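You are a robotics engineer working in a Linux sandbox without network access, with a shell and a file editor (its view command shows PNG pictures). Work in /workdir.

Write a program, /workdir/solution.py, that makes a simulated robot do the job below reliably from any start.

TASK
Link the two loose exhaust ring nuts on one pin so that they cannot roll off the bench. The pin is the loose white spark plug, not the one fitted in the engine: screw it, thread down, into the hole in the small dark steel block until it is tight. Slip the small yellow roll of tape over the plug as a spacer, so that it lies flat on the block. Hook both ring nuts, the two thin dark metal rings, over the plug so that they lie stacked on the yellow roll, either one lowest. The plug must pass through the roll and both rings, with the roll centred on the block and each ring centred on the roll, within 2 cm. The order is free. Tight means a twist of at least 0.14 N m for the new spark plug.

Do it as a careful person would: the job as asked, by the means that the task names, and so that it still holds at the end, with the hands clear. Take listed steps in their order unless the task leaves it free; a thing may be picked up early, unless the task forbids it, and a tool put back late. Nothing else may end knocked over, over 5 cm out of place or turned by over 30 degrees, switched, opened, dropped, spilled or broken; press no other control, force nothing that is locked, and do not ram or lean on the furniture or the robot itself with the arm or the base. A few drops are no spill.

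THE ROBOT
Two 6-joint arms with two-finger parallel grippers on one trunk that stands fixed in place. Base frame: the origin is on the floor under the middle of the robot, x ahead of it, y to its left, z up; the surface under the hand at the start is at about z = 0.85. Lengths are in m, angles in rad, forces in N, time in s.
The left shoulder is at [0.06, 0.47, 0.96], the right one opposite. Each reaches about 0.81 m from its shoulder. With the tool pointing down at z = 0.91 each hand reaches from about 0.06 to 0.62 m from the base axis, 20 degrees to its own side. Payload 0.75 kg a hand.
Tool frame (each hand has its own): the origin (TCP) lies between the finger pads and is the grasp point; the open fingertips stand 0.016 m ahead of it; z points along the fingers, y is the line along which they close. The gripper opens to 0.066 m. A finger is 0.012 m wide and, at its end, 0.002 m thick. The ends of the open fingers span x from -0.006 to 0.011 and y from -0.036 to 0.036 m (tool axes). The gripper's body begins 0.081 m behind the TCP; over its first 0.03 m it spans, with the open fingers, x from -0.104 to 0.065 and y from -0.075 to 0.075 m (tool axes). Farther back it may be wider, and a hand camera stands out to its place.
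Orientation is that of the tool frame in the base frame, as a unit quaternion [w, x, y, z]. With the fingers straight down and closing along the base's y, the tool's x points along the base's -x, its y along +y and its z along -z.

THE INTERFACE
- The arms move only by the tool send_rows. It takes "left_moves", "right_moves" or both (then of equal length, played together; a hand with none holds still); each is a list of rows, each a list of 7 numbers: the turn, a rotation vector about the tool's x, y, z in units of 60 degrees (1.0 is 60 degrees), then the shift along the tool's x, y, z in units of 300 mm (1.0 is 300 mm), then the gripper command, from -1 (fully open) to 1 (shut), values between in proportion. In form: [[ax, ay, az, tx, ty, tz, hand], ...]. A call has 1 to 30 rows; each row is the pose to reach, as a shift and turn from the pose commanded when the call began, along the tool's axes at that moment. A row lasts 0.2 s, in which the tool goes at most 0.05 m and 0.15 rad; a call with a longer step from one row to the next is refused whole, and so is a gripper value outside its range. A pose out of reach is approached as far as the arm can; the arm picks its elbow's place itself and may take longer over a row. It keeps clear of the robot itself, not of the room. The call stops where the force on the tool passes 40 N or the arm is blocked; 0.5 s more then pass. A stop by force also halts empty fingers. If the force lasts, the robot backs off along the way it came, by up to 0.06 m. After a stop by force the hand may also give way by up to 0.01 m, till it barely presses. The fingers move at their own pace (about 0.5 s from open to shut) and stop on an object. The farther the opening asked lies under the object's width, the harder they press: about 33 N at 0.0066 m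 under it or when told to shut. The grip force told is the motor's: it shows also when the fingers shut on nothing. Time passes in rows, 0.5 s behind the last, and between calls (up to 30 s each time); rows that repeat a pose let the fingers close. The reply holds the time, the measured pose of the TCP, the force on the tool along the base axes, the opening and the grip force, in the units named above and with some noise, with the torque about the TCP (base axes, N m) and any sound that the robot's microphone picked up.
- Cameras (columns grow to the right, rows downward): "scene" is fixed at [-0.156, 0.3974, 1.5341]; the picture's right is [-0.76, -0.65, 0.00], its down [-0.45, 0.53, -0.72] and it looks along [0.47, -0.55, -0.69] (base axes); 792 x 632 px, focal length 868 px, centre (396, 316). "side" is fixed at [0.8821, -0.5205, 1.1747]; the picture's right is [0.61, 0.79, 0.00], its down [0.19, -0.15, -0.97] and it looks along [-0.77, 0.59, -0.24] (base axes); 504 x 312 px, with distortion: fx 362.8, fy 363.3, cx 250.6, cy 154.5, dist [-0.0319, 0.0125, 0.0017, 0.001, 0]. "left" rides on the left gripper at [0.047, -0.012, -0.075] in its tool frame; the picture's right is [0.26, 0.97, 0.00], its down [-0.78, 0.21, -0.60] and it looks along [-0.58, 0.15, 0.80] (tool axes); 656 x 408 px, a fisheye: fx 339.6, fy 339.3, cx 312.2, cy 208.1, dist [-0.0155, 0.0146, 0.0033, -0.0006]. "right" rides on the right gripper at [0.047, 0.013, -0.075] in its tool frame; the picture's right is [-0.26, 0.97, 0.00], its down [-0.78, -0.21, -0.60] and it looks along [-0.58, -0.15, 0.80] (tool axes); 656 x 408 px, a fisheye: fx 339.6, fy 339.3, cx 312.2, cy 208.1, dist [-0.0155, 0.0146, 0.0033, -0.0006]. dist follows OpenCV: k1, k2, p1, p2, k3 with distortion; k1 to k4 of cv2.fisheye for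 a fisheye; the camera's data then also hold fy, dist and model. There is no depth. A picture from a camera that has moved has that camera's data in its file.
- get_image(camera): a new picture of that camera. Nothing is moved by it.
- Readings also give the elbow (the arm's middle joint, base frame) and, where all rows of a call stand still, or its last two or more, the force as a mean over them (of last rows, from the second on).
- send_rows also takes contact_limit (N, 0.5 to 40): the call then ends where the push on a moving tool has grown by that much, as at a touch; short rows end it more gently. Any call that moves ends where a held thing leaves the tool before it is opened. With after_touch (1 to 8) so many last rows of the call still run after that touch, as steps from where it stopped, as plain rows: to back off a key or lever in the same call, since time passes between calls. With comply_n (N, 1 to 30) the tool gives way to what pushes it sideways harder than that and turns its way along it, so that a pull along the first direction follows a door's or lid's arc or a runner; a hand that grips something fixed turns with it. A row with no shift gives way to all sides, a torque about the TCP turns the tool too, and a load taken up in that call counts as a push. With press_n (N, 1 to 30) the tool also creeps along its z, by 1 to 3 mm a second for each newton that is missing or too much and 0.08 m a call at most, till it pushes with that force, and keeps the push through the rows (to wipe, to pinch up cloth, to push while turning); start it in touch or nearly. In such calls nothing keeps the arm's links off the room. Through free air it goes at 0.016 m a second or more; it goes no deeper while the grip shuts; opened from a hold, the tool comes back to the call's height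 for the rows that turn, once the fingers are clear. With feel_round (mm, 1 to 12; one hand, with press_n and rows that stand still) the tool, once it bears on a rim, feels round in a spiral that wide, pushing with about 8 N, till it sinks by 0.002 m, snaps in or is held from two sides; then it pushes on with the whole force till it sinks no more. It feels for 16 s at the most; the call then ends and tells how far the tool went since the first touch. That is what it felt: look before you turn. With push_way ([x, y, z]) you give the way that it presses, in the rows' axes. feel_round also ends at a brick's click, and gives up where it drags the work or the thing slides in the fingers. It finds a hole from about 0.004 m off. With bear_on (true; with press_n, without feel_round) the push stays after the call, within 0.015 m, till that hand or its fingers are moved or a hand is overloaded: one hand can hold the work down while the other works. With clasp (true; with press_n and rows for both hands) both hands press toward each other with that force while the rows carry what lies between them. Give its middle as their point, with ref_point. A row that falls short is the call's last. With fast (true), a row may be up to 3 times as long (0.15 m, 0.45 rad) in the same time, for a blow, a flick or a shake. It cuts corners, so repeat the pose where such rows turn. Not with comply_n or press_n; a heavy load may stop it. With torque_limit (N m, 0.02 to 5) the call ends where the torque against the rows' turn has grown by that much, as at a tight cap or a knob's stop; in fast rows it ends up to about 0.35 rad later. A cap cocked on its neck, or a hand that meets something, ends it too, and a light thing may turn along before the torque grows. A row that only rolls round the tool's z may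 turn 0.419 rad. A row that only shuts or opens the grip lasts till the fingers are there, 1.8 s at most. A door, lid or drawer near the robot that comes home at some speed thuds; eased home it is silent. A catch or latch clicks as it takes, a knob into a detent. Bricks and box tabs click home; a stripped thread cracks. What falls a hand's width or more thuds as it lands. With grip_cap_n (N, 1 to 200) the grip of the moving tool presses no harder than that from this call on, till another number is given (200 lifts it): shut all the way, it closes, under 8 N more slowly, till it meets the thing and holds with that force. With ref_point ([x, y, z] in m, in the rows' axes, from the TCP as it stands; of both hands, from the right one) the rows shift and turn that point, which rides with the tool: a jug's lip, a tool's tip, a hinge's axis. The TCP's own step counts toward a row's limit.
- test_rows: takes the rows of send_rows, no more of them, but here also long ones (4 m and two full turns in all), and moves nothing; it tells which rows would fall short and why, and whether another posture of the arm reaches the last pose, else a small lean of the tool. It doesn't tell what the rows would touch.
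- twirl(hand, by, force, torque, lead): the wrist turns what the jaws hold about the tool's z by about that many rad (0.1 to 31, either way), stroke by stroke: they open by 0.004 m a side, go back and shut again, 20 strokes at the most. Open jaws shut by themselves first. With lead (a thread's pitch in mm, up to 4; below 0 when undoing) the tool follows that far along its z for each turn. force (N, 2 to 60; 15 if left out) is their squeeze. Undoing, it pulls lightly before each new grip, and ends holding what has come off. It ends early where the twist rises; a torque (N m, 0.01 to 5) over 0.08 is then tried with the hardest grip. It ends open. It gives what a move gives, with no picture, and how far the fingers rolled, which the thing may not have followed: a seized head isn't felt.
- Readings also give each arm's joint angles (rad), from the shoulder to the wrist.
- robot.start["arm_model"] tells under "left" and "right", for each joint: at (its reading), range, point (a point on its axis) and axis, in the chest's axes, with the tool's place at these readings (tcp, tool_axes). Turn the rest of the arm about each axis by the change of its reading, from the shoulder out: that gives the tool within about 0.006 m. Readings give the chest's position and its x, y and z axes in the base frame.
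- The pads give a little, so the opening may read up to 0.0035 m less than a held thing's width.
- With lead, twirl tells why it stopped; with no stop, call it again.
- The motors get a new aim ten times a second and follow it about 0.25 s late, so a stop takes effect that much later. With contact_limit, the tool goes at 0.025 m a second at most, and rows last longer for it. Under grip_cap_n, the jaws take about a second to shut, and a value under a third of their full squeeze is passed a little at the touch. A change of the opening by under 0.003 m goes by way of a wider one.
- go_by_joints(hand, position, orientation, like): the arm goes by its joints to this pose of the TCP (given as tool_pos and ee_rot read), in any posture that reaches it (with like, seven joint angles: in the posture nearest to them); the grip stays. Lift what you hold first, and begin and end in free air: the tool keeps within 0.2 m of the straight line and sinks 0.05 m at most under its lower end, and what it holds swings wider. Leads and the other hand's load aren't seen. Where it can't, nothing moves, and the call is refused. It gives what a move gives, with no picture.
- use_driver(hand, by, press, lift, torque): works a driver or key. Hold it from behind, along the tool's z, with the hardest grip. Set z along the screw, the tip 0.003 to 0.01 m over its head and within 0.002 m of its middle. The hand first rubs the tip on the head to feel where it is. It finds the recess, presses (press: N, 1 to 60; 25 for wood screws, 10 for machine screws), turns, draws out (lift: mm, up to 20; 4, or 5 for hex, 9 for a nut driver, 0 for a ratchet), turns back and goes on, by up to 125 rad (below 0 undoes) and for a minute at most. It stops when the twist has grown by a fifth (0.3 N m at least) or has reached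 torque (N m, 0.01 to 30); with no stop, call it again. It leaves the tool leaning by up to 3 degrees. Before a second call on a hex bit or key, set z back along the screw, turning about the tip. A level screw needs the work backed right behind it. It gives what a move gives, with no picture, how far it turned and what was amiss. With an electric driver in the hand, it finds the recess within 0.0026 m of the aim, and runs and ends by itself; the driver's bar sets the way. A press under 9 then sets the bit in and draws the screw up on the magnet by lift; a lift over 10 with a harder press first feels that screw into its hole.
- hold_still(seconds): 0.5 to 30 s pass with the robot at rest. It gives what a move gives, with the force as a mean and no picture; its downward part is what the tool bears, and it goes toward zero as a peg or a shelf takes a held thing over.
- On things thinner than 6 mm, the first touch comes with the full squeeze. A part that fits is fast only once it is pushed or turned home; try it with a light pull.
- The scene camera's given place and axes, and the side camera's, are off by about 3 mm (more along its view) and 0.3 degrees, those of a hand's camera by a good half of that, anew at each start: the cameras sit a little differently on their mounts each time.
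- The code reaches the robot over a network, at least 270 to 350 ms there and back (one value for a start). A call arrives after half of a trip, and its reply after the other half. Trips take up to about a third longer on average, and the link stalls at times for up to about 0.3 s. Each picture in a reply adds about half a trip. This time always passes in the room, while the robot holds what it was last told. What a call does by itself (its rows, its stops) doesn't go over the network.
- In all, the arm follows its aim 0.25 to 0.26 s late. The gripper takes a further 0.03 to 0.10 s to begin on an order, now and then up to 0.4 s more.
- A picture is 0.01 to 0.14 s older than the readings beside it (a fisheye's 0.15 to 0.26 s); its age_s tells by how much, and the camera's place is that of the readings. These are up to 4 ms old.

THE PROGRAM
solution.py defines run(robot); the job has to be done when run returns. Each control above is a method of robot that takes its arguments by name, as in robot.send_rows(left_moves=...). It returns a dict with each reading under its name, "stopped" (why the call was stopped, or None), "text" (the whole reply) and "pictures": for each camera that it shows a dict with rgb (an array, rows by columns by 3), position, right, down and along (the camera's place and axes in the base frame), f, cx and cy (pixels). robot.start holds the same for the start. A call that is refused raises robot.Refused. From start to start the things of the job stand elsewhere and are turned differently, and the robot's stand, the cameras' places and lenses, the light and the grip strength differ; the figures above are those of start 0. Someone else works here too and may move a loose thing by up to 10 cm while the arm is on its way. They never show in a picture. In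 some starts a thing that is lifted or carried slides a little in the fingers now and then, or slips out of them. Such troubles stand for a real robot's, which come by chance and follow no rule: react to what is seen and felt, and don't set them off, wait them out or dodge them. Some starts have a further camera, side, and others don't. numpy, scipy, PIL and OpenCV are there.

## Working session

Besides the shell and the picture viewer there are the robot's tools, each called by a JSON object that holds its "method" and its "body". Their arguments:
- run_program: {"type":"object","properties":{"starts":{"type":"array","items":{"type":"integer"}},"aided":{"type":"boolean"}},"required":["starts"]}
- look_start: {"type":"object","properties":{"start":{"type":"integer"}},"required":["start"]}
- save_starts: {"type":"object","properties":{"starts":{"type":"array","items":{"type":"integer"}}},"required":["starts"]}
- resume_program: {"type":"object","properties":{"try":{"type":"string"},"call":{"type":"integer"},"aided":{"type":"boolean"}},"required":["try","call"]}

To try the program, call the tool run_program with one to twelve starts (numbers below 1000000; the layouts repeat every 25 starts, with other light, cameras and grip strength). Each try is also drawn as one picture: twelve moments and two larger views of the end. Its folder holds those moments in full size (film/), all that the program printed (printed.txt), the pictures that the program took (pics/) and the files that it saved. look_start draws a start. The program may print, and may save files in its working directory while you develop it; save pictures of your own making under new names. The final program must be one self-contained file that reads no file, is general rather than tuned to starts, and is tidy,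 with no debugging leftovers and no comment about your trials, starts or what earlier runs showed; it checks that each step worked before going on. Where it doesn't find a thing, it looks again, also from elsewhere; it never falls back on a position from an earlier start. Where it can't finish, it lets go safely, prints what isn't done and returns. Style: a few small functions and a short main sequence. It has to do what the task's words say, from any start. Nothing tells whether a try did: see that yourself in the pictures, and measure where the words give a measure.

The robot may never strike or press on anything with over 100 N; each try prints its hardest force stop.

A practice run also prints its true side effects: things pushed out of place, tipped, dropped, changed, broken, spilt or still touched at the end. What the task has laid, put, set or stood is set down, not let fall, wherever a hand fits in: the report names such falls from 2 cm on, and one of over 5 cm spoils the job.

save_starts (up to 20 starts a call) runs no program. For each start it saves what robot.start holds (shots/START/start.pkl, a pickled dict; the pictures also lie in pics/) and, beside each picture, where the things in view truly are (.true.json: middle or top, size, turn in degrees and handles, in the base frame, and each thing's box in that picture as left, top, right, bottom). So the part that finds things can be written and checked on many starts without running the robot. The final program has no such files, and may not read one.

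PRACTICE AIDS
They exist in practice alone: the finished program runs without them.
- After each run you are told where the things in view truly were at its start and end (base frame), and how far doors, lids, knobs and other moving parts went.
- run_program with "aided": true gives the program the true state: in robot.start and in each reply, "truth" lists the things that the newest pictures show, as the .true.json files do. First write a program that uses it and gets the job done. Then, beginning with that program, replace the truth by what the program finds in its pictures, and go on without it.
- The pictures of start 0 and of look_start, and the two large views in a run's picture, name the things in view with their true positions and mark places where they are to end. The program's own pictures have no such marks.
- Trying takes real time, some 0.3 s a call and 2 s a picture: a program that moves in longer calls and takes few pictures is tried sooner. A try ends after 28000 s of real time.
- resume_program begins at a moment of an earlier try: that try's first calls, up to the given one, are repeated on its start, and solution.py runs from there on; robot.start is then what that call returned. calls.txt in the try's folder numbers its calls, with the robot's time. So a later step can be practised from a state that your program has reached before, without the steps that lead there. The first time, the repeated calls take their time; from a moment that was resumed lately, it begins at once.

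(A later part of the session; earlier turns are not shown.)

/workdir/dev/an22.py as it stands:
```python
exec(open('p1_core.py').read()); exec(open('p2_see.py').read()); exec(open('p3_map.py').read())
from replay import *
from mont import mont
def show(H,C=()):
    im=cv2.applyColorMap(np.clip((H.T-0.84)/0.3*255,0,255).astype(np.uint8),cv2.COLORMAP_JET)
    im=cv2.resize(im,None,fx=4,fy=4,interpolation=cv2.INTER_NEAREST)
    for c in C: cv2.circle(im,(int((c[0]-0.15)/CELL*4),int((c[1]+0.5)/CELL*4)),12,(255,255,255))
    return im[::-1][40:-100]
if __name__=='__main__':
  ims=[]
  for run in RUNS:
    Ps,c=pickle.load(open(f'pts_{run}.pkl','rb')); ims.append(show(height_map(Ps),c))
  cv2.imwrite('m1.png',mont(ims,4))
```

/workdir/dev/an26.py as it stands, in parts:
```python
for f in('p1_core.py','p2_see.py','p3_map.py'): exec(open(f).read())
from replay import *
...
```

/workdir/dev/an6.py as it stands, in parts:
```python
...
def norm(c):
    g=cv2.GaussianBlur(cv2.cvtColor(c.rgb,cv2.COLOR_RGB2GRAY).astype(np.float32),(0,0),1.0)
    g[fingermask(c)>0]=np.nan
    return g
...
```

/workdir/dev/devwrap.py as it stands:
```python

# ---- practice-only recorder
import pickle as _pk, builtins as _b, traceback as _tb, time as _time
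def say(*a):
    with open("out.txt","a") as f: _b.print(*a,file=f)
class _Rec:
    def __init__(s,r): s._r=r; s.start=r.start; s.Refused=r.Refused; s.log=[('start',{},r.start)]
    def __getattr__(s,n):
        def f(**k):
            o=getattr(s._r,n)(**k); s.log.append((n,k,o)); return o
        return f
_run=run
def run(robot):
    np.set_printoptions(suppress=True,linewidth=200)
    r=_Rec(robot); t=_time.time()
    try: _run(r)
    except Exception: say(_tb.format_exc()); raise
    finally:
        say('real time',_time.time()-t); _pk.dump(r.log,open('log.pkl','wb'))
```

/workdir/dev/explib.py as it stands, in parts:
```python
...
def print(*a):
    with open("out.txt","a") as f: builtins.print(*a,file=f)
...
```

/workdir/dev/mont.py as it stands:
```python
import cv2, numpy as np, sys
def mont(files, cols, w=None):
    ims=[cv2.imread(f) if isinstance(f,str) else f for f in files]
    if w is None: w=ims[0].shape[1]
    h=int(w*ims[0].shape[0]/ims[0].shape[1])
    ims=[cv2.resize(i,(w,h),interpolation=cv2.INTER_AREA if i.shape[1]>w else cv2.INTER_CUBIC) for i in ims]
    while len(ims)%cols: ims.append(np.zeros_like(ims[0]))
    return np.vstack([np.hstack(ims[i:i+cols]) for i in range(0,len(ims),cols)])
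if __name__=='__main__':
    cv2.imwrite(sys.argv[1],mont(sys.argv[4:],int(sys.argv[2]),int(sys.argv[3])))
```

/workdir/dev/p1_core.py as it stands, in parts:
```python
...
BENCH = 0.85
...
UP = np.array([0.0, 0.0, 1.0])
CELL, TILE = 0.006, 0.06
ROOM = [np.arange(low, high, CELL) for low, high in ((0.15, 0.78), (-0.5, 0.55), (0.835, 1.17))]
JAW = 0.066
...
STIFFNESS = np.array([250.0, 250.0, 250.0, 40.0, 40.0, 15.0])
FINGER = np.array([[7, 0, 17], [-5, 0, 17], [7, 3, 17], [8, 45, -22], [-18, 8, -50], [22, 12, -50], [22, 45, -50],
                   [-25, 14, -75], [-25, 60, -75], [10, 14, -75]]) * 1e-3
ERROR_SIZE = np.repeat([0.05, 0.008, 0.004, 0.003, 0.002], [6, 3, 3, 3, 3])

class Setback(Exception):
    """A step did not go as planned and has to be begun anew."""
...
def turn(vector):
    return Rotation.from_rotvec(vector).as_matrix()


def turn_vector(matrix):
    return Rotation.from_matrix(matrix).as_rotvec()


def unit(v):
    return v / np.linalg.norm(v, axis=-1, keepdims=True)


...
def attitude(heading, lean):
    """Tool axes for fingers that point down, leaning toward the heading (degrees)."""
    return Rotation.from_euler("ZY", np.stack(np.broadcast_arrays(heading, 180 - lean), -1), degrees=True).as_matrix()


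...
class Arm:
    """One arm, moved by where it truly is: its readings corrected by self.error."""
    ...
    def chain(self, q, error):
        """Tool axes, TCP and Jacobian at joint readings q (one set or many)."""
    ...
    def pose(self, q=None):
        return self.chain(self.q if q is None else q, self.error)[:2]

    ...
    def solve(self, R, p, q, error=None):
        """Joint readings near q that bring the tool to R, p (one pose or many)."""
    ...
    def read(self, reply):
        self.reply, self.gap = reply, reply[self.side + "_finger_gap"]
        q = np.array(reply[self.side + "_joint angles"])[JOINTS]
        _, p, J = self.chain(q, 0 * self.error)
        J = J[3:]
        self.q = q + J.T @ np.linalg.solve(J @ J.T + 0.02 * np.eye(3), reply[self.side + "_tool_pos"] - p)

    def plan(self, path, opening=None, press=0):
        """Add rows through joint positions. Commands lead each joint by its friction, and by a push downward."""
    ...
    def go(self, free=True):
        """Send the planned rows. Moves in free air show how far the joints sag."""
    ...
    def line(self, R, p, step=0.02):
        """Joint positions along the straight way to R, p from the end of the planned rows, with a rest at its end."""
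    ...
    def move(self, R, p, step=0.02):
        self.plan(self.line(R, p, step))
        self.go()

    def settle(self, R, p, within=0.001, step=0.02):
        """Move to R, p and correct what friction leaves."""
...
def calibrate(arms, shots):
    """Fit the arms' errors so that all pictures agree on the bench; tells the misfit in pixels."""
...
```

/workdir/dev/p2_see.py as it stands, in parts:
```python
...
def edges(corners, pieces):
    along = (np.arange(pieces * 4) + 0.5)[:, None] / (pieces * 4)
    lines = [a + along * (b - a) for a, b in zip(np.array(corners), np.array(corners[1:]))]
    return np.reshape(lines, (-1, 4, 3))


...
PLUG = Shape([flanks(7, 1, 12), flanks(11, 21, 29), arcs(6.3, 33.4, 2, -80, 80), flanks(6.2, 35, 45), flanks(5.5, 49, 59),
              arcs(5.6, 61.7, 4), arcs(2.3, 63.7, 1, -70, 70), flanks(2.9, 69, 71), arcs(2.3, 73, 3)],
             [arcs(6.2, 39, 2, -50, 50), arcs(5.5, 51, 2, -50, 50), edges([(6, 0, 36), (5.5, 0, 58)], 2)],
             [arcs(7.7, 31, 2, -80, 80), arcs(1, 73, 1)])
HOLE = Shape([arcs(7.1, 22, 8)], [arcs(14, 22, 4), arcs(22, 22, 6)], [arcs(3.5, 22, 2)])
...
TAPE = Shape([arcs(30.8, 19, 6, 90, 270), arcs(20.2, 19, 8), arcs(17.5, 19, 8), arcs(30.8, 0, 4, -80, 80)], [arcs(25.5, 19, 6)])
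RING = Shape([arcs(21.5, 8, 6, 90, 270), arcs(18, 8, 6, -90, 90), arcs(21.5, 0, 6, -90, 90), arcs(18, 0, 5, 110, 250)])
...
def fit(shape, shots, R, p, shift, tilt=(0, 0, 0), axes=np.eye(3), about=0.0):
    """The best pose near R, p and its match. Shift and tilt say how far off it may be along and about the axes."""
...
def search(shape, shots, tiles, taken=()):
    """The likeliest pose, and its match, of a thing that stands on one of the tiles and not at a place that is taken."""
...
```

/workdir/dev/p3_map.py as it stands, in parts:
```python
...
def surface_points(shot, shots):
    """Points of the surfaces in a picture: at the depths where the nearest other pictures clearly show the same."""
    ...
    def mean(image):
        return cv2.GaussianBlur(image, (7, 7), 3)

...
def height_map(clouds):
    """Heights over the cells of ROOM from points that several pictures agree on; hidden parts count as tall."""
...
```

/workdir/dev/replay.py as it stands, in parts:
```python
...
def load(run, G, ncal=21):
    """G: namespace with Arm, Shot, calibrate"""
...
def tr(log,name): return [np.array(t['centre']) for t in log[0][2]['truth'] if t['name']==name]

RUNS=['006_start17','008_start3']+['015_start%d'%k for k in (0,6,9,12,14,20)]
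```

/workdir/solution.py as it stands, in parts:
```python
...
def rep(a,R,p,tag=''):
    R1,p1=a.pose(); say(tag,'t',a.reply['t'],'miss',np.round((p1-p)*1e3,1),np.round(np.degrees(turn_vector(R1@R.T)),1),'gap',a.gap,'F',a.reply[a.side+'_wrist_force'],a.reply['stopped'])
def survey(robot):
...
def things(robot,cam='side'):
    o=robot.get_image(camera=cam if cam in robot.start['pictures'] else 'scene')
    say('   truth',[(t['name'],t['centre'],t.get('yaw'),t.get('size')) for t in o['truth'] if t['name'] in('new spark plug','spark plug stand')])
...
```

```bash
cd /workdir/dev; cat > p4_plan.py <<'EOF'


# ---------------------------------------------------------------- what the robot knows

class Thing:
    """A loose thing: its looks and measures, where the fingers take it, and the pose of its foot (p is None if unknown)."""

    def __init__(self, name, shape, sure, radius, height, hold=None, width=None, opening=None):
        self.name, self.shape, self.sure, self.radius, self.height = name, shape, sure, radius, height
        self.hold, self.width, self.opening = hold, width, opening
        self.R, self.p = np.eye(3), None


class Job:
    def __init__(self, robot):
        self.arms = [Arm(robot, "left"), Arm(robot, "right")]
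        self.block = Thing("block", HOLE, 0.56, 0.046, 0.022)
        self.plug = Thing("plug", PLUG, 0.38, 0.012, 0.073, 0.020, 0.020, 0.040)
        self.tape = Thing("tape", TAPE, 0.36, 0.031, 0.019, 0.005, 0.060, JAW)
        self.rings = [Thing(name, RING, 0.44, 0.0215, 0.008, 0.0015, 0.042, 0.055) for name in ("first ring", "second ring")]
        self.things = [self.block, self.plug, self.tape, *self.rings]
        self.room, self.tiles = None, None

    def map_room(self, heights):
        """Keep how far each cell of ROOM is from what stands on the bench, leaving out the loose things."""
        cells = np.stack(np.meshgrid(*(edges[1:] - CELL / 2 for edges in ROOM[:2]), indexing="ij"), -1)
        for thing in self.things:
            if thing.p is not None:
                near = np.linalg.norm(cells - thing.p[:2], axis=-1) < thing.radius + 0.025
                heights = np.where(near & (heights < BENCH + thing.height + 0.025), BENCH, heights)
        solid = (ROOM[2][:-1] < heights[..., None]) & (heights[..., None] > BENCH + 0.016)
        self.room = ndimage.distance_transform_edt(~solid, CELL)


# ---------------------------------------------------------------- choosing poses

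def hand_points(arm, opening):
    """Points on the hand and what it holds (tool frame), and the room that each should have."""
    finger = np.linspace(FINGER[:2].mean(0), FINGER, 4)[1:].reshape(-1, 3)
    finger = np.vstack([FINGER[:3], finger]) + [0, opening / 2, 0]
    body = np.vstack([np.stack(np.meshgrid(*box), -1).reshape(-1, 3) for box in BODY])
    points = [finger, finger * [1, -1, 1]]
    if arm.held:
        angles = np.arange(8) * np.pi / 4
        rim = np.c_[np.cos(angles), np.sin(angles), 0 * angles] * arm.held.radius
        points.append(rim @ arm.held_R.T + arm.held_p)
    slim = np.vstack(points)
    return np.vstack([slim, body]), np.repeat([0.015, 0.04], [len(slim), len(body)])


def risk(job, arm, R, p, opening, work=None, near=None):
    """Joint positions for tool poses and how risky each is: stretched, twisted, or close to anything but the work."""
    q = arm.solve(R, p, arm.at if near is None else near)
    points, margins = hand_points(arm, opening)
    hand = p[:, None] + points @ R.swapaxes(1, 2)
    wrist = p - 0.2 * R[..., 2]
    forearm = np.linspace(wrist, arm.shoulder, 12, axis=1)[:, :8]
    cells = (np.hstack([hand, forearm]) - [edges[0] for edges in ROOM]) / CELL - 0.5
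    room = ndimage.map_coordinates(job.room, cells.transpose(2, 0, 1), order=1, mode="nearest") / np.r_[margins, [0.08] * 8]
    for thing in job.things:
        if thing.p is not None and thing is not arm.held and (work is None or np.linalg.norm((thing.p - work)[:2]) > 0.015):
            aside = np.linalg.norm((hand - thing.p)[..., :2], axis=-1) - thing.radius
            above = hand[..., 2] - thing.p[2] - thing.height
            room = np.hstack([room, np.hypot(aside.clip(0), above.clip(0)) / margins])
    stretch = np.linalg.norm(wrist - arm.shoulder, axis=1)
    cost = 16 * np.sqrt(((1 - room).clip(0) ** 4).sum(1)) + ((stretch - 0.55).clip(0) / 0.025) ** 2 + (q[:, 5] / 1.5) ** 2
    reached = (stretch < 0.6) & (np.linalg.norm(arm.pose(q)[1] - p, axis=1) < 0.001)
    in_range = ((q > arm.range[:, 0] + 0.1) & (q < arm.range[:, 1] - 0.1)).all(1)
    return q, np.where(reached & in_range, cost, np.inf)


def rate(job, arm, work, stations, opening):
    """Tool axes by lean and heading, and the risk of going with each through its stations round the work."""
    facing = np.degrees(np.arctan2(*(work - arm.shoulder)[1::-1]))
    headings, leans = np.meshgrid(facing + HEADINGS, LEANS)
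    R = attitude(headings.ravel(), leans.ravel())
    costs = np.max([risk(job, arm, R, p, opening, work)[1] for p in stations(R)], 0)
    return R.reshape(*leans.shape, 3, 3), costs.reshape(leans.shape) + (leans / 35) ** 2


def grip_place(R, thing, foot):
    """The TCP at which fingers with the axes R hold the thing that stands at foot."""
    lowest = 0.004 * abs(R[..., 2, 2]) + 0.006 * abs(R[..., 2, 0])
    return foot + np.multiply.outer(thing.hold + lowest, UP) - 0.012 * R[..., 2]


def taking_stations(R, thing):
    """Where the TCP looks at a thing, where it is just short of it, and where it grips."""
    grip = grip_place(R, thing, thing.p)
    ahead = unit(np.cross(R[..., 1], UP))
    return grip - 0.07 * R[..., 2], grip - 0.018 * ahead + 0.008 * UP, grip


def placing_stations(R, job, arm, thing):
    """Where the TCP looks past the held thing at the block, where it is above its place, and where it lets go."""
    side = 1 if arm.side == "left" else -1
    foot = job.block.p + level(job, thing) * UP
    if thing is job.plug:
        look, high = foot - R @ [0.022, 0.012 * side, 0.052], foot + 0.01 * UP
    else:
        look, high = job.block.p + 0.055 * UP - R @ [0.02, 0.08 * side, 0.09], job.block.p + 0.09 * UP
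    return look, grip_place(R, thing, high), grip_place(R, thing, foot)


def level(job, thing):
    """The height above the bench at which a thing comes to lie in the stack."""
    stack = [job.block, job.tape, *job.rings]
    return job.block.height if thing is job.plug else sum(below.height for below in stack[:stack.index(thing)])


def choose_grip(job, thing):
    """The arm, and its lean and axes, with the least risk in taking a thing and bringing it to the block."""
    choices = []
    for arm in job.arms:
        R, taking = rate(job, arm, thing.p, lambda R: taking_stations(R, thing), thing.opening)
        placing = rate(job, arm, job.block.p, lambda R: placing_stations(R, job, arm, thing), thing.opening)[1]
        choices += [(taking[k].min() + placing[k].min(), arm, k, R[k, taking[k].argmin()]) for k in range(len(LEANS))]
    cost, *choice = min(choices, key=lambda c: c[0])
    say("  grip", thing.name, choice[0].side, LEANS[choice[1]], heading_of(choice[2]), "cost %.1f" % cost)
    if cost > TOO_RISKY:
        raise Setback(f"no hand can safely bring the {thing.name} to the block")
    return choice


def choose_sweep(job):
    """The arm with the least risk in turning the plug, its axes where a stroke begins, and the stroke's angle."""
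    choices = []
    for arm in job.arms:
        R, costs = rate(job, arm, job.plug.p, lambda R: [grip_place(R, job.plug, job.block.p + z * UP) for z in (0.007, 0.02)], job.plug.opening)
        for span, extra in ((12, 0), (6, 2)):
            sweeps = np.lib.stride_tricks.sliding_window_view(costs, span + 1, 1).max(-1) + extra + 2 * (LEANS[:, None] > 0)
            k, first = np.unravel_index(sweeps.argmin(), sweeps.shape)
            choices.append((sweeps.min(), arm, R[k, first + span], np.radians(10 * span)))
    cost, *choice = min(choices, key=lambda c: c[0])
    say("  sweep", choice[0].side, "lean %.0f" % np.degrees(np.arccos(min(1, -choice[1][2, 2]))), heading_of(choice[1]), np.degrees(choice[2]), "cost %.1f" % cost)
    if cost > TOO_RISKY:
        raise Setback("no hand can safely turn the plug")
    return choice


def travel(job, arm, R, p, opening=None):
    """Go to R, p by the joints, bowing up and toward the robot as far as that gives more room."""
    share = np.linspace(0, 1, 13)[:, None]
    direct = arm.q + (arm.solve(R, p, arm.at) - arm.q) * share
    axes, places = arm.pose(direct)
    ways = [risk(job, arm, axes, places + np.sin(np.pi * share) * bow, arm.gap, near=direct) for bow in BOWS]
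    best = np.argmin([costs.clip(0, 100).sum() + 30 * np.linalg.norm(bow) for (_, costs), bow in zip(ways, BOWS)])
    say("  travel", arm.side, "bow", best, "risk %.1f" % ways[best][1].max())
    path = ways[best][0]
    arm.plan([*path[1:], path[-1]], opening)
    arm.go()
EOF
cat > p5_do.py <<'EOF'


# ---------------------------------------------------------------- looking

def park(job, arm):
    if np.linalg.norm(arm.pose()[1] - PARK[arm.side]) > 0.04:
        if job.room is None:
            arm.move(attitude(0, 0), PARK[arm.side], 0.04)
        else:
            travel(job, arm, attitude(0, 0), PARK[arm.side])


def take_turn(job, arm):
    for other in job.arms:
        if other is not arm:
            park(job, other)


def survey(job, shift=(0, 0, 0)):
    """Pictures of the bench from many sides, by one hand after the other."""
    shots = []
    for arm in job.arms:
        take_turn(job, arm)
        for *place, heading, lean in SURVEY[arm.side]:
            if job.room is None:
                arm.move(attitude(heading, lean), np.add(place, shift), 0.035)
            else:
                travel(job, arm, attitude(heading, lean), np.add(place, shift), JAW)
            shots.append(arm.look())
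    return shots


def spot_missing(job, shots):
    """Search the pictures for the things whose place is unknown."""
    for thing in job.things:
        if thing.p is None:
            R, p, score = search(thing.shape, shots, job.tiles, [t.p for t in job.things if t.p is not None])
            say("  search", thing.name, p, "%.2f" % score)
            if score > 1.25 * thing.sure:
                thing.R, thing.p = R, p


def get_bearings(job):
    """Calibrate the arms, find the things and map what else stands on the bench."""
    shots = survey(job)
    misfit, count = calibrate(job.arms, shots)
    say("calibrated", misfit, count)
    if misfit > 1:
        raise Setback("the pictures of the bench don't agree")
    heights = height_map([surface_points(shot, shots) for shot in shots])
    stride = round(TILE / CELL)
    bare = ndimage.maximum_filter(abs(heights - BENCH - 0.008) < 0.02, stride)
    job.tiles = [(ROOM[0][i], ROOM[1][j]) for i, j in np.argwhere(bare) if i % stride == j % stride == stride // 2]
    spot_missing(job, shots)
    job.map_room(heights)


def need(job, *things):
    """Look again, also from elsewhere, for those of the things that are missing."""
    for shift in ((0, 0, 0), (0.02, -0.03, 0.01)):
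        if any(thing.p is None for thing in things):
            spot_missing(job, survey(job, shift))
    for thing in things:
        if thing.p is None:
            raise Setback(f"the {thing.name} is not to be seen")


def confirm(job, thing, shot):
    """Refine a thing's place from a close picture; tells whether it still is about where it was."""
    R, p, score = fit(thing.shape, [shot], thing.R, thing.p, (0.003, 0.003, 0))
    say("  confirm", thing.name, np.round((p - thing.p) * 1e3, 1), "%.2f" % score)
    if score > thing.sure:
        thing.p = p
        return True
    tiles = [tile for tile in job.tiles if np.linalg.norm(tile - thing.p[:2]) < 0.15]
    R, p, score = search(thing.shape, [shot], tiles, [t.p for t in job.things if t is not thing and t.p is not None])
    say("  moved to", p, "%.2f" % score)
    thing.R, thing.p = R, p if score > 1.15 * thing.sure else None
    return False


def check_hold(arm, shot):
    """See how the held thing sits in the fingers now."""
    thing, (R, p) = arm.held, arm.pose(shot.q)
    start = thing.shape, [shot], R @ arm.held_R, p + R @ arm.held_p
    still = fit(*start, (0.0007, 0.0004, 0.0003), (0.01, 0.01, 0), R, thing.hold)
    slid = fit(*start, (0.003, 0.0004, 0.003), (0.02, 0.08, 0), R, thing.hold)
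    for f in (still, slid):
        say("  hold", np.round((R.T @ (f[1] - p) - arm.held_p) * 1e3, 1), np.round(np.degrees(np.cross(arm.held_R[:, 2], R.T @ f[0][:, 2])), 1), "%.2f" % f[2], arm.gap)
    axes, foot, score = slid if slid[2] > still[2] + 0.04 else still
    arm.held_R, arm.held_p = R.T @ axes, R.T @ (foot - p)


# ---------------------------------------------------------------- carrying

def upright(arm, R, foot):
    """The tool pose, near the axes R, in which the held thing stands upright at foot."""
    R = turn(np.cross(R @ arm.held_R[:, 2], UP)) @ R
    return R, foot - R @ arm.held_p


def foot_of(arm):
    R, p = arm.pose()
    return p + R @ arm.held_p


def check_grip(arm):
    thing = arm.held
    if abs(arm.gap - thing.width) > 0.004:
        arm.held, thing.p = None, None
        raise Setback(f"the {thing.name} is not in the fingers")


def pick_up(job, thing):
    for _ in range(3):
        need(job, job.block, thing)
        arm, lean, R = choose_grip(job, thing)
        take_turn(job, arm)
        travel(job, arm, R, taking_stations(R, thing)[0], thing.opening)
        if confirm(job, thing, arm.look()):
            break
    else:
        raise Setback(f"the {thing.name} is not where it was seen")
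    look, short, grip = taking_stations(R, thing)
    arm.settle(R, short, 0.002)
    arm.settle(R, grip, step=0.01)
    rep(arm, R, grip, "  at grip")
    arm.grip(0)
    axes, p = arm.pose()
    arm.held, arm.held_R, arm.held_p = thing, axes.T, axes.T @ (thing.p - p) * [1, 0, 1]
    rep(arm, R, grip, "  gripped")
    check_grip(arm)
    arm.plan(arm.line(R, grip + 0.02 * UP)[:-1])
    arm.move(R, look)
    check_grip(arm)
    return arm, lean


def let_go(arm):
    """Open the fingers and draw them back."""
    R, p = arm.pose()
    arm.grip(arm.held.opening if arm.held else max(arm.opening, 0.04))
    arm.held = None
    arm.move(R, p - 0.07 * R[:, 2])


def bring_to_block(job, arm, lean):
    """Carry the held thing to where the hand sees both it and its goal; tells the tool's axes."""
    thing = arm.held
    goal = job.block if thing is job.plug else job.plug
    for _ in range(2):
        R, costs = rate(job, arm, job.block.p, lambda R: placing_stations(R, job, arm, thing), thing.opening)
        if costs[lean].min() > TOO_RISKY:
            break
        R = R[lean, costs[lean].argmin()]
        say("  place", heading_of(R), "cost %.1f" % costs[lean].min())
        travel(job, arm, R, placing_stations(R, job, arm, thing)[0])
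        shot = arm.look()
        check_grip(arm)
        check_hold(arm, shot)
        if confirm(job, goal, shot):
            return R
        if goal.p is None:
            break
    raise Setback("the block has been moved")


def press_down(arm, R, foot, wobble=0):
    """Press the held thing lightly onto foot, circling wider and wider up to wobble; tells how low it got."""
    R, p = upright(arm, R, foot - 0.002 * UP)
    path = arm.line(R, p, 0.003)
    arm.plan(path[:-1])
    if wobble:
        angles = np.arange(1, 25) * np.pi / 4
        circles = np.c_[np.cos(angles), np.sin(angles), 0 * angles] * wobble * np.minimum(1, angles[:, None] / (4 * np.pi))
        arm.plan(arm.solve(R, p + circles, path[-1]), press=4)
    arm.plan(path[-1:] * 2, press=4)
    arm.go(free=False)
    say("  pressed", np.round((foot_of(arm) - foot) * 1e3, 2), wobble, arm.reply[arm.side + "_wrist_force"])
    return foot_of(arm)[2]


def insert_plug(job):
    """Stand the plug in the block's hole, where it sinks a little lower than on the block's face."""
    arm, lean = pick_up(job, job.plug)
    R = bring_to_block(job, arm, lean)
    hole = job.block.p + job.block.height * UP
    beside = hole + 0.017 * unit((foot_of(arm) - hole) * [1, 1, 0])
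    arm.settle(*upright(arm, R, beside + 0.004 * UP), 0.002)
    face = press_down(arm, R, beside)
    arm.move(*upright(arm, R, beside + 0.005 * UP))
    arm.settle(*upright(arm, R, hole + 0.003 * UP), 0.0007)
    say("  over hole", np.round((foot_of(arm) - hole) * 1e3, 2)); truth(arm)
    for wobble in (0, 0.003, 0.005):
        depth = face - press_down(arm, R, hole, wobble); truth(arm)
        if depth > 0.0012:
            job.plug.p = np.r_[foot_of(arm)[:2], hole[2] - 0.002]
            return let_go(arm)
    raise Setback("the plug did not find the hole")


def stack(job, thing):
    """Slip a thing over the plug and lay it on what is there."""
    arm, lean = pick_up(job, thing)
    R = bring_to_block(job, arm, lean)
    foot = np.r_[job.plug.p[:2], BENCH + level(job, thing)]
    arm.settle(*upright(arm, R, job.plug.p + (job.plug.height + 0.01) * UP), 0.002); truth(arm)
    arm.settle(*upright(arm, R, foot + 0.02 * UP), 0.0015)
    arm.settle(*upright(arm, R, foot + 0.001 * UP), 0.0012, 0.008); truth(arm)
    thing.p = foot_of(arm)
    let_go(arm)
    R, p, score = fit(thing.shape, [arm.look()], np.eye(3), foot, (0.003, 0.003, 0.002), (0.03, 0.03, 0))
    say("  stacked", np.round((p - foot) * 1e3, 1), np.round(R[:, 2], 2), "%.2f" % score)


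# ---------------------------------------------------------------- screwing

def see_plug(job, arm, R):
    """Look at the plug in the block from two heights, ending with open fingers round it; tells how many turns are left."""
    plug, block = job.plug, job.block
    travel(job, arm, R, taking_stations(R, plug)[0], plug.opening)
    shots = [arm.look()]
    _, plug.p, score = fit(plug.shape, shots, np.eye(3), plug.p, (0.003, 0.003, 0.001))
    if score < plug.sure:
        plug.p = block.p = None
        raise Setback("the plug is not in the block")
    arm.settle(R, grip_place(R, plug, plug.p), 0.0015, 0.015)
    shots.append(arm.look())
    _, plug.p, score = fit(plug.shape, shots, np.eye(3), plug.p, (0.001, 0.001, 0.002))
    block.p = np.r_[plug.p[:2], BENCH]
    say("  plug seen", plug.p, "%.2f" % score)
    return (plug.p[2] - SEAT) / PITCH


def swing(arm, job, R, angles):
    """Joint positions that turn the tool, from the axes R, clockwise about the plug."""
    axes = turn(-np.outer(angles, UP)) @ R
    first = arm.solve(R, grip_place(R, job.plug, job.plug.p), arm.at)
    return arm.solve(axes, grip_place(axes, job.plug, job.plug.p), first)


def stroke(job, arm, R, span, pieces):
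    """Take a new grip on the plug and turn it by span, pressing so that the block stays; tells if it is tight."""
    angles = np.linspace(0, span, 5 if abs(R[2, 0]) < 0.01 else round(span / 0.12))
    path = swing(arm, job, R, angles)
    if arm.opening == 0:
        arm.plan([arm.q])
        arm.plan([arm.q], 0.034)
        arm.plan(path[-2::-1])
    arm.plan(path[:1])
    arm.plan(path[:1], 0)
    arm.plan(path[:1], press=PRESS)
    for piece in np.array_split(path[1:], pieces):
        arm.plan(piece, press=PRESS)
        arm.go(free=False)
        twist = STIFFNESS[5] * (arm.command - arm.bias - arm.q)[5] / -R[2, 2]
        say("   stroke t", arm.reply["t"], "twist %.2f tau %.2f" % (twist, tau(arm)[5]), arm.gap, np.round((arm.pose()[1] - arm.pose(piece[-1])[1]) * 1e3, 1), arm.reply[arm.side + "_wrist_force"])
        if twist > TIGHT:
            return True
    job.plug.p[2] = max(SEAT, job.plug.p[2] - PITCH * span / (2 * np.pi))
    return False


def screw_plug(job):
    arm, R, span = choose_sweep(job)
    take_turn(job, arm)
    turns = see_plug(job, arm, R)
    for k in range(round((turns + 3) * 2 * np.pi / span)):
        pieces = 1 if job.plug.p[2] > SEAT + 1.3 * PITCH else round(span / np.radians(30))
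        if stroke(job, arm, R, span, pieces):
            break
        if k % 6 == 0: truth(arm)
    truth(arm)
    let_go(arm)


def run(robot):
    job = Job(robot)
    bearings(job)
    insert_plug(job)
    screw_plug(job)
    for thing in (job.tape, *job.rings):
        stack(job, thing)
    for arm in job.arms:
        park(job, arm)
EOF
python3 - <<'EOF'
s=open('p1_core.py').read()
s=s.replace("ERROR_SIZE = ",'''BODY = [((-0.04, 0, 0.04), np.linspace(-0.075, 0.075, 5), (-0.081, -0.11)), ((-0.104, -0.07, 0.065), (-0.05, 0, 0.05), (-0.081, -0.15)),
        ((-0.04, 0.04), (-0.04, 0.04), (-0.19, -0.23))]
LEANS, HEADINGS = np.array([0, 10, 20, 30, 38, 45]), np.arange(-130, 131, 10)
BOWS = np.array([[0, 0, 0], [0, 0, 0.03], [-0.03, 0, 0.05], [-0.06, 0, 0.02], [-0.06, 0, 0.08], [-0.1, 0, 0.12]])
TOO_RISKY = 40
PITCH, SEAT, PRESS, TIGHT = 0.00125, BENCH + 0.0075, 20, 0.28
PARK = {"left": np.array([0.16, 0.36, 1.16]), "right": np.array([0.2, -0.4, 1.12])}
SURVEY = {"left": [(0.24, 0.27, 1.12, 0, 0), (0.28, 0.21, 1.11, 0, 0), (0.24, 0.15, 1.10, 0, 0), (0.28, 0.09, 1.08, 0, 0),
                   (0.24, 0.03, 1.07, 0, 0), (0.30, 0.04, 1.03, -45, 25), (0.29, 0.10, 1.05, -100, 0),
                   (0.29, 0.10, 1.06, -40, -10), (0.26, 0.10, 1.07, 45, 0), (0.26, 0.12, 1.03, 0, 30)],
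          "right": [(0.24, -0.34, 1.10, 0, 0), (0.29, -0.29, 1.10, 0, 0), (0.24, -0.23, 1.10, 0, 0), (0.29, -0.17, 1.09, 0, 0),
                    (0.24, -0.11, 1.09, 0, 0), (0.27, -0.05, 1.07, 0, 0), (0.31, -0.12, 1.03, 45, 25), (0.31, -0.22, 1.03, 100, 0),
                    (0.31, -0.22, 1.03, 40, -15), (0.31, -0.22, 1.03, -55, 0), (0.28, -0.24, 1.02, 0, 30)]}
ERROR_SIZE = ''',1)
open('p1_core.py','w').write(s)
EOF
cat > dbg.py <<'EOF'

# ---- practice-only helpers
import os, pickle
def heading_of(R): return round(float(np.degrees(np.arctan2(-R[0,1],R[1,1]))))
def rep(a,R,p,tag=''):
    R1,p1=a.pose(); say(tag,'t',a.reply['t'],'miss',np.round((p1-p)*1e3,1),np.round(np.degrees(turn_vector(R1@R.T)),1),'gap',a.gap)
def tau(a):
    R,p,J=a.chain(a.q,0*a.error); return J.T@np.r_[a.reply[a.side+'_wrist_torque'],a.reply[a.side+'_wrist_force']]
def truth(a):
    if 'truth' not in a.robot.start: return
    o=a.robot.get_image(camera=a.side); T=o.get('truth',[])
    say('      truth',[(t['name'].split()[-1],t['centre'],t.get('yaw')) for t in T if t['name'] in('new spark plug','spark plug stand','insulating tape','exhaust ring nut')])
def bearings(job):
    st=job.arms[0].robot.start; f='/workdir/dev/cache/%.5f_%.1f.pkl'%(st['pictures']['right']['position'][0],st['pictures']['right']['f'])
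    if os.path.exists(f) and CACHE:
        errs,job.room,job.tiles,ps=pickle.load(open(f,'rb'))
        for a,e in zip(job.arms,errs): a.error=e
        for t,p in zip(job.things,ps): t.p=p
    else:
        get_bearings(job); pickle.dump(([a.error for a in job.arms],job.room.astype(np.float32),job.tiles,[t.p for t in job.things]),open(f,'wb'))
CACHE=True
EOF
mkdir -p cache; chmod 777 cache
cat > mk.sh <<'EOF'
cd /workdir/dev; cat p1_core.py p2_see.py p3_map.py p4_plan.py p5_do.py dbg.py $1 devwrap.py > ../solution.py; python3 -m py_compile ../solution.py && echo built
EOF
sh mk.sh
cat > an28.py <<'EOF'
for f in('p1_core.py','p2_see.py','p3_map.py','p4_plan.py','p5_do.py','dbg.py'): exec(open(f).read())
from replay import *
import time,warnings
say=print
for run in sys.argv[1:] or RUNS:
    log,arms,shots=load(run,globals()); shots=shots[:21]; print(run)
    class Rb: start=log[0][2]
    job=Job(Rb); job.arms=[arms['left'],arms['right']]
    heights=height_map(pickle.load(open(f'pts_{run}.pkl','rb'))[0])
    stride = round(TILE / CELL)
    bare = ndimage.maximum_filter(abs(heights - BENCH - 0.008) < 0.02, stride)
    job.tiles = [(ROOM[0][i], ROOM[1][j]) for i, j in np.argwhere(bare) if i % stride == j % stride == stride // 2]
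    C=[c for n in('spark plug stand','new spark plug','insulating tape','exhaust ring nut') for c in tr(log,n)]
    for t,c in zip(job.things,C): t.p=fit(t.shape,shots,np.eye(3),np.r_[c[:2],BENCH],(0.003,0.003,0))[1]
    job.map_room(heights); st=Rb.start
    pickle.dump(([a.error for a in job.arms],job.room.astype(np.float32),job.tiles,[t.p for t in job.things]),open('/workdir/dev/cache/%.5f_%.1f.pkl'%(st['pictures']['right']['position'][0],st['pictures']['right']['f']),'wb'))
    t=time.time(); choose_grip(job,job.plug); job.plug.p=job.block.p+0.02*UP; choose_sweep(job); job.plug.p=job.block.p+0.0075*UP
    for th in (job.tape,*job.rings): choose_grip(job,th); th.p=job.block.p+level(job,th)*UP
    print(time.time()-t)
EOF
OMP_NUM_THREADS=1 python3 an28.py
```

```text
built
006_start17
  grip plug right 0 49 cost 0.2
  sweep right lean 0 118 119.99999999999999 cost 0.5
  grip tape right 0 33 cost 0.1
  grip first ring left 20 -42 cost 0.9
  grip second ring right 38 49 cost 2.6
1.6550366878509521
008_start3
  grip plug right 45 -91 cost 18.4
  sweep left lean 30 -26 59.99999999999999 cost 9.0
  grip tape right 20 124 cost 18.0
  grip first ring left 38 -47 cost 2.9
  grip second ring left 38 31 cost 7.8
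1.489605188369751
015_start0
  grip plug right 20 49 cost 0.7
  sweep right lean 30 91 59.99999999999999 cost 5.3
  grip tape right 20 35 cost 1.3
  grip first ring right 38 74 cost 6.9
  grip second ring right 38 47 cost 3.0
1.595073938369751
015_start6
  grip plug right 0 44 cost 0.1
  sweep right lean 0 114 119.99999999999999 cost 0.5
  grip tape right 45 24 cost 5.9
  grip first ring right 20 23 cost 2.9
  grip second ring right 30 56 cost 1.5
1.653733491897583
015_start9
  grip plug right 10 53 cost 0.2
  sweep right lean 0 119 119.99999999999999 cost 0.8
  grip tape right 38 77 cost 3.8
  grip first ring left 10 -39 cost 0.3
  grip second ring right 45 49 cost 4.3
1.6745986938476562
015_start12
  grip plug left 38 -65 cost 2.4
  sweep left lean 20 -2 119.99999999999999 cost 3.6
  grip tape right 38 156 cost 17.6
  grip first ring left 20 1 cost 1.7
  grip second ring left 45 28 cost 5.6
1.5845272541046143
015_start14
  grip plug left 20 -61 cost 0.7
  sweep left lean 0 7 119.99999999999999 cost 0.5
  grip tape right 30 50 cost 1.6
  grip first ring left 20 66 cost 19.7
  grip second ring left 38 39 cost 5.0
1.6638743877410889
015_start20
  grip plug right 20 58 cost 1.0
  sweep right lean 38 110 119.99999999999999 cost 4.5
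  grip tape right 20 29 cost 1.3
  grip first ring right 38 73 cost 8.9
  grip second ring left 38 37 cost 6.3
1.6773934364318848
```

```bash
cd /workdir/dev; cat > an29.py <<'EOF'
for f in('p1_core.py','p2_see.py','p3_map.py','p4_plan.py'): exec(open(f).read())
import pickle,sys,glob
from mont import mont
def show(room,C=()):
    H=((room==0)*ROOM[2][1:]).max(-1)
    im=cv2.applyColorMap(np.clip((H.T-0.84)/0.3*255,0,255).astype(np.uint8),cv2.COLORMAP_JET); im[H.T==0]=0
    im=cv2.resize(im,None,fx=4,fy=4,interpolation=cv2.INTER_NEAREST)
    for c,r in zip(C,(0.046,0.012,0.031,0.0215,0.0215)):
        if c is not None: cv2.circle(im,(int((c[0]-0.15)/CELL*4),int((c[1]+0.5)/CELL*4)),int(r/CELL*4),(255,255,255))
    return im[::-1][40:-100]
ims=[]
for run in sys.argv[1:]:
    st=pickle.load(open(f'/workdir/runs/{run}/log.pkl','rb'))[0][2]
    e,room,tiles,ps=pickle.load(open('/workdir/dev/cache/%.5f_%.1f.pkl'%(st['pictures']['right']['position'][0],st['pictures']['right']['f']),'rb')); ims.append(show(room,ps))
cv2.imwrite('m1.png',mont(ims,min(4,len(ims)),360))
EOF
python3 an29.py 008_start3 015_start12 015_start14 015_start0
```

```text
(no output)
```

View /workdir/dev/m1.png

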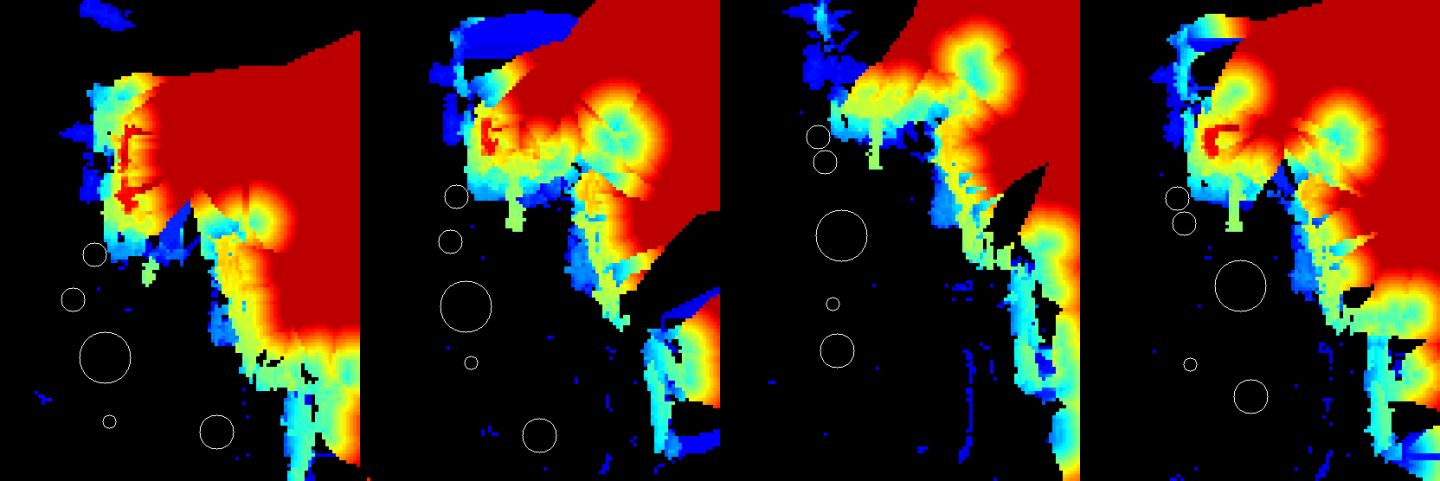

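```bash
cd /workdir/dev; sed -i 's/((0.15, 0.78), (-0.5, 0.55)/((0.21, 0.78), (-0.5, 0.5)/' p1_core.py; sed -i 's/heights\[..., None\] > BENCH + 0.016/heights[..., None] > BENCH + 0.022/' p4_plan.py; sed -i 's/c\[0\]-0.15/c[0]-0.21/' an29.py an22.py
python3 - <<'EOF'
s=open('p4_plan.py').read()
a=s.index('def choose_grip'); b=s.index('def choose_sweep')
s=s[:a]+'''def choose_grip(job, thing):
    """The least risk in taking a thing and bringing it to the block, with the arm, lean and tool axes for that."""
    choices = []
    for arm in job.arms:
        R, taking = rate(job, arm, thing.p, lambda R: taking_stations(R, thing), thing.opening)
        placing = rate(job, arm, job.block.p, lambda R: placing_stations(R, job, arm, thing), thing.opening)[1]
        choices += [(taking[k].min() + placing[k].min(), arm, k, R[k, taking[k].argmin()]) for k in range(len(LEANS))]
    choice = min(choices, key=lambda c: c[0])
    say("  grip", thing.name, choice[1].side, LEANS[choice[2]], heading_of(choice[3]), "cost %.1f" % choice[0])
    return choice


'''+s[b:]
open('p4_plan.py','w').write(s)
s=open('p5_do.py').read()
s=s.replace('''        arm, lean, R = choose_grip(job, thing)
''','''        cost, arm, lean, R = choose_grip(job, thing)
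        if cost > TOO_RISKY:
            raise Setback(f"no hand can safely bring the {thing.name} to the block")
''')
s=s.replace('''    for thing in (job.tape, *job.rings):
        stack(job, thing)
''','''    stack(job, job.tape)
    job.rings.sort(key=lambda ring: choose_grip(job, ring)[0])
    for ring in job.rings:
        stack(job, ring)
''')
open('p5_do.py','w').write(s)
s=open('an28.py').read()
s=s.replace("    for th in (job.tape,*job.rings)","    job.rings.sort(key=lambda ring: choose_grip(job, ring)[0])\n    for th in (job.tape,*job.rings)")
open('an28.py','w').write(s)
EOF
OMP_NUM_THREADS=1 python3 an28.py | tr '\n' '|' | sed 's/|0[01]/\n0/g; s/  grip//g; s/119.9*/120/g; s/59.9*/60/g'; sh mk.sh
```

```text
006_start17| plug right 0 49 cost 0.2|  sweep right lean 0 118 120 cost 0.5|builtTraceback (most recent call last):
  File "/workdir/dev/an28.py", line 18, in <module>
    job.rings.sort(key=lambda ring: choose_grip(job, ring)[0])
    ~~~~~~~~~~~~~~^^^^^^^^^^^^^^^^^^^^^^^^^^^^^^^^^^^^^^^^^^^^
  File "/workdir/dev/an28.py", line 18, in <lambda>
    job.rings.sort(key=lambda ring: choose_grip(job, ring)[0])
                                    ~~~~~~~~~~~^^^^^^^^^^^
  File "<string>", line 116, in choose_grip
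  File "<string>", line 77, in rate
  File "<string>", line 116, in <lambda>
  File "<string>", line 97, in placing_stations
  File "<string>", line 108, in level
ValueError: <__main__.Thing object at 0x7ff09dc215b0> is not in list
```

```bash
cd /workdir/dev; sed -i 's/job.rings.sort(key=lambda ring: choose_grip(job, ring)\[0\])/job.rings = sorted(job.rings, key=lambda ring: choose_grip(job, ring)[0])/' p5_do.py an28.py
OMP_NUM_THREADS=1 python3 an28.py | tr '\n' '|' | sed 's/|0\([01]\)/\n0\1/g; s/  grip//g; s/119.9*/120/g; s/59.9*/60/g; s/ cost//g; s/first ring/r1/g; s/second ring/r2/g'; sh mk.sh
```

```text
006_start17| plug right 0 49 0.2|  sweep right lean 0 118 120 0.5| r1 left 20 -42 0.9| r2 right 38 49 2.6| tape right 0 33 0.1| r1 left 20 -42 0.9| r2 right 38 49 2.6|1.9044175148010254
008_start3| plug right 10 39 0.2|  sweep right lean 0 91 120 0.9| r1 right 0 113 0.8| r2 right 38 34 5.3| tape right 20 44 0.8| r1 right 0 113 0.8| r2 right 45 24 5.2|1.8334758281707764
015_start0| plug right 20 49 0.7|  sweep right lean 30 91 60 5.3| r1 right 38 74 6.1| r2 right 45 77 39.7| tape right 20 35 1.3| r1 right 38 74 6.8| r2 right 38 47 3.0|1.9651777744293213
015_start6| plug right 0 44 0.1|  sweep right lean 0 114 120 0.5| r1 right 20 23 2.3| r2 right 30 66 1.8| tape right 45 34 3.6| r2 right 30 66 1.8| r1 left 20 -47 1.1|2.051909923553467
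015_start9| plug right 10 53 0.2|  sweep right lean 0 120120 0.8| r1 left 10 -39 0.3| r2 left 38 32 5.3| tape right 38 57 2.5| r1 left 10 -39 0.3| r2 right 45 49 4.3|1.9104037284851074
015_start12| plug right 10 49 0.2|  sweep right lean 0 117 120 0.5| r1 right 20 15 1.4| r2 right 38 47 3.2| tape right 0 26 0.1| r1 right 20 15 1.4| r2 right 38 47 3.2|1.8687167167663574
015_start14| plug left 20 -61 0.7|  sweep left lean 0 7 120 0.5| r1 left 20 66 19.7| r2 left 30 -31 31.8| tape right 30 50 1.6| r1 left 20 66 19.7| r2 left 38 29 4.9|1.9348938465118408
015_start20| plug right 20 58 1.0|  sweep right lean 38 110 120 4.5| r1 right 38 73 8.4| r2 right 45 75 43.0| tape right 20 29 1.3| r1 right 38 73 8.9| r2 left 45 37 6.0|1.9290928840637207|built
```

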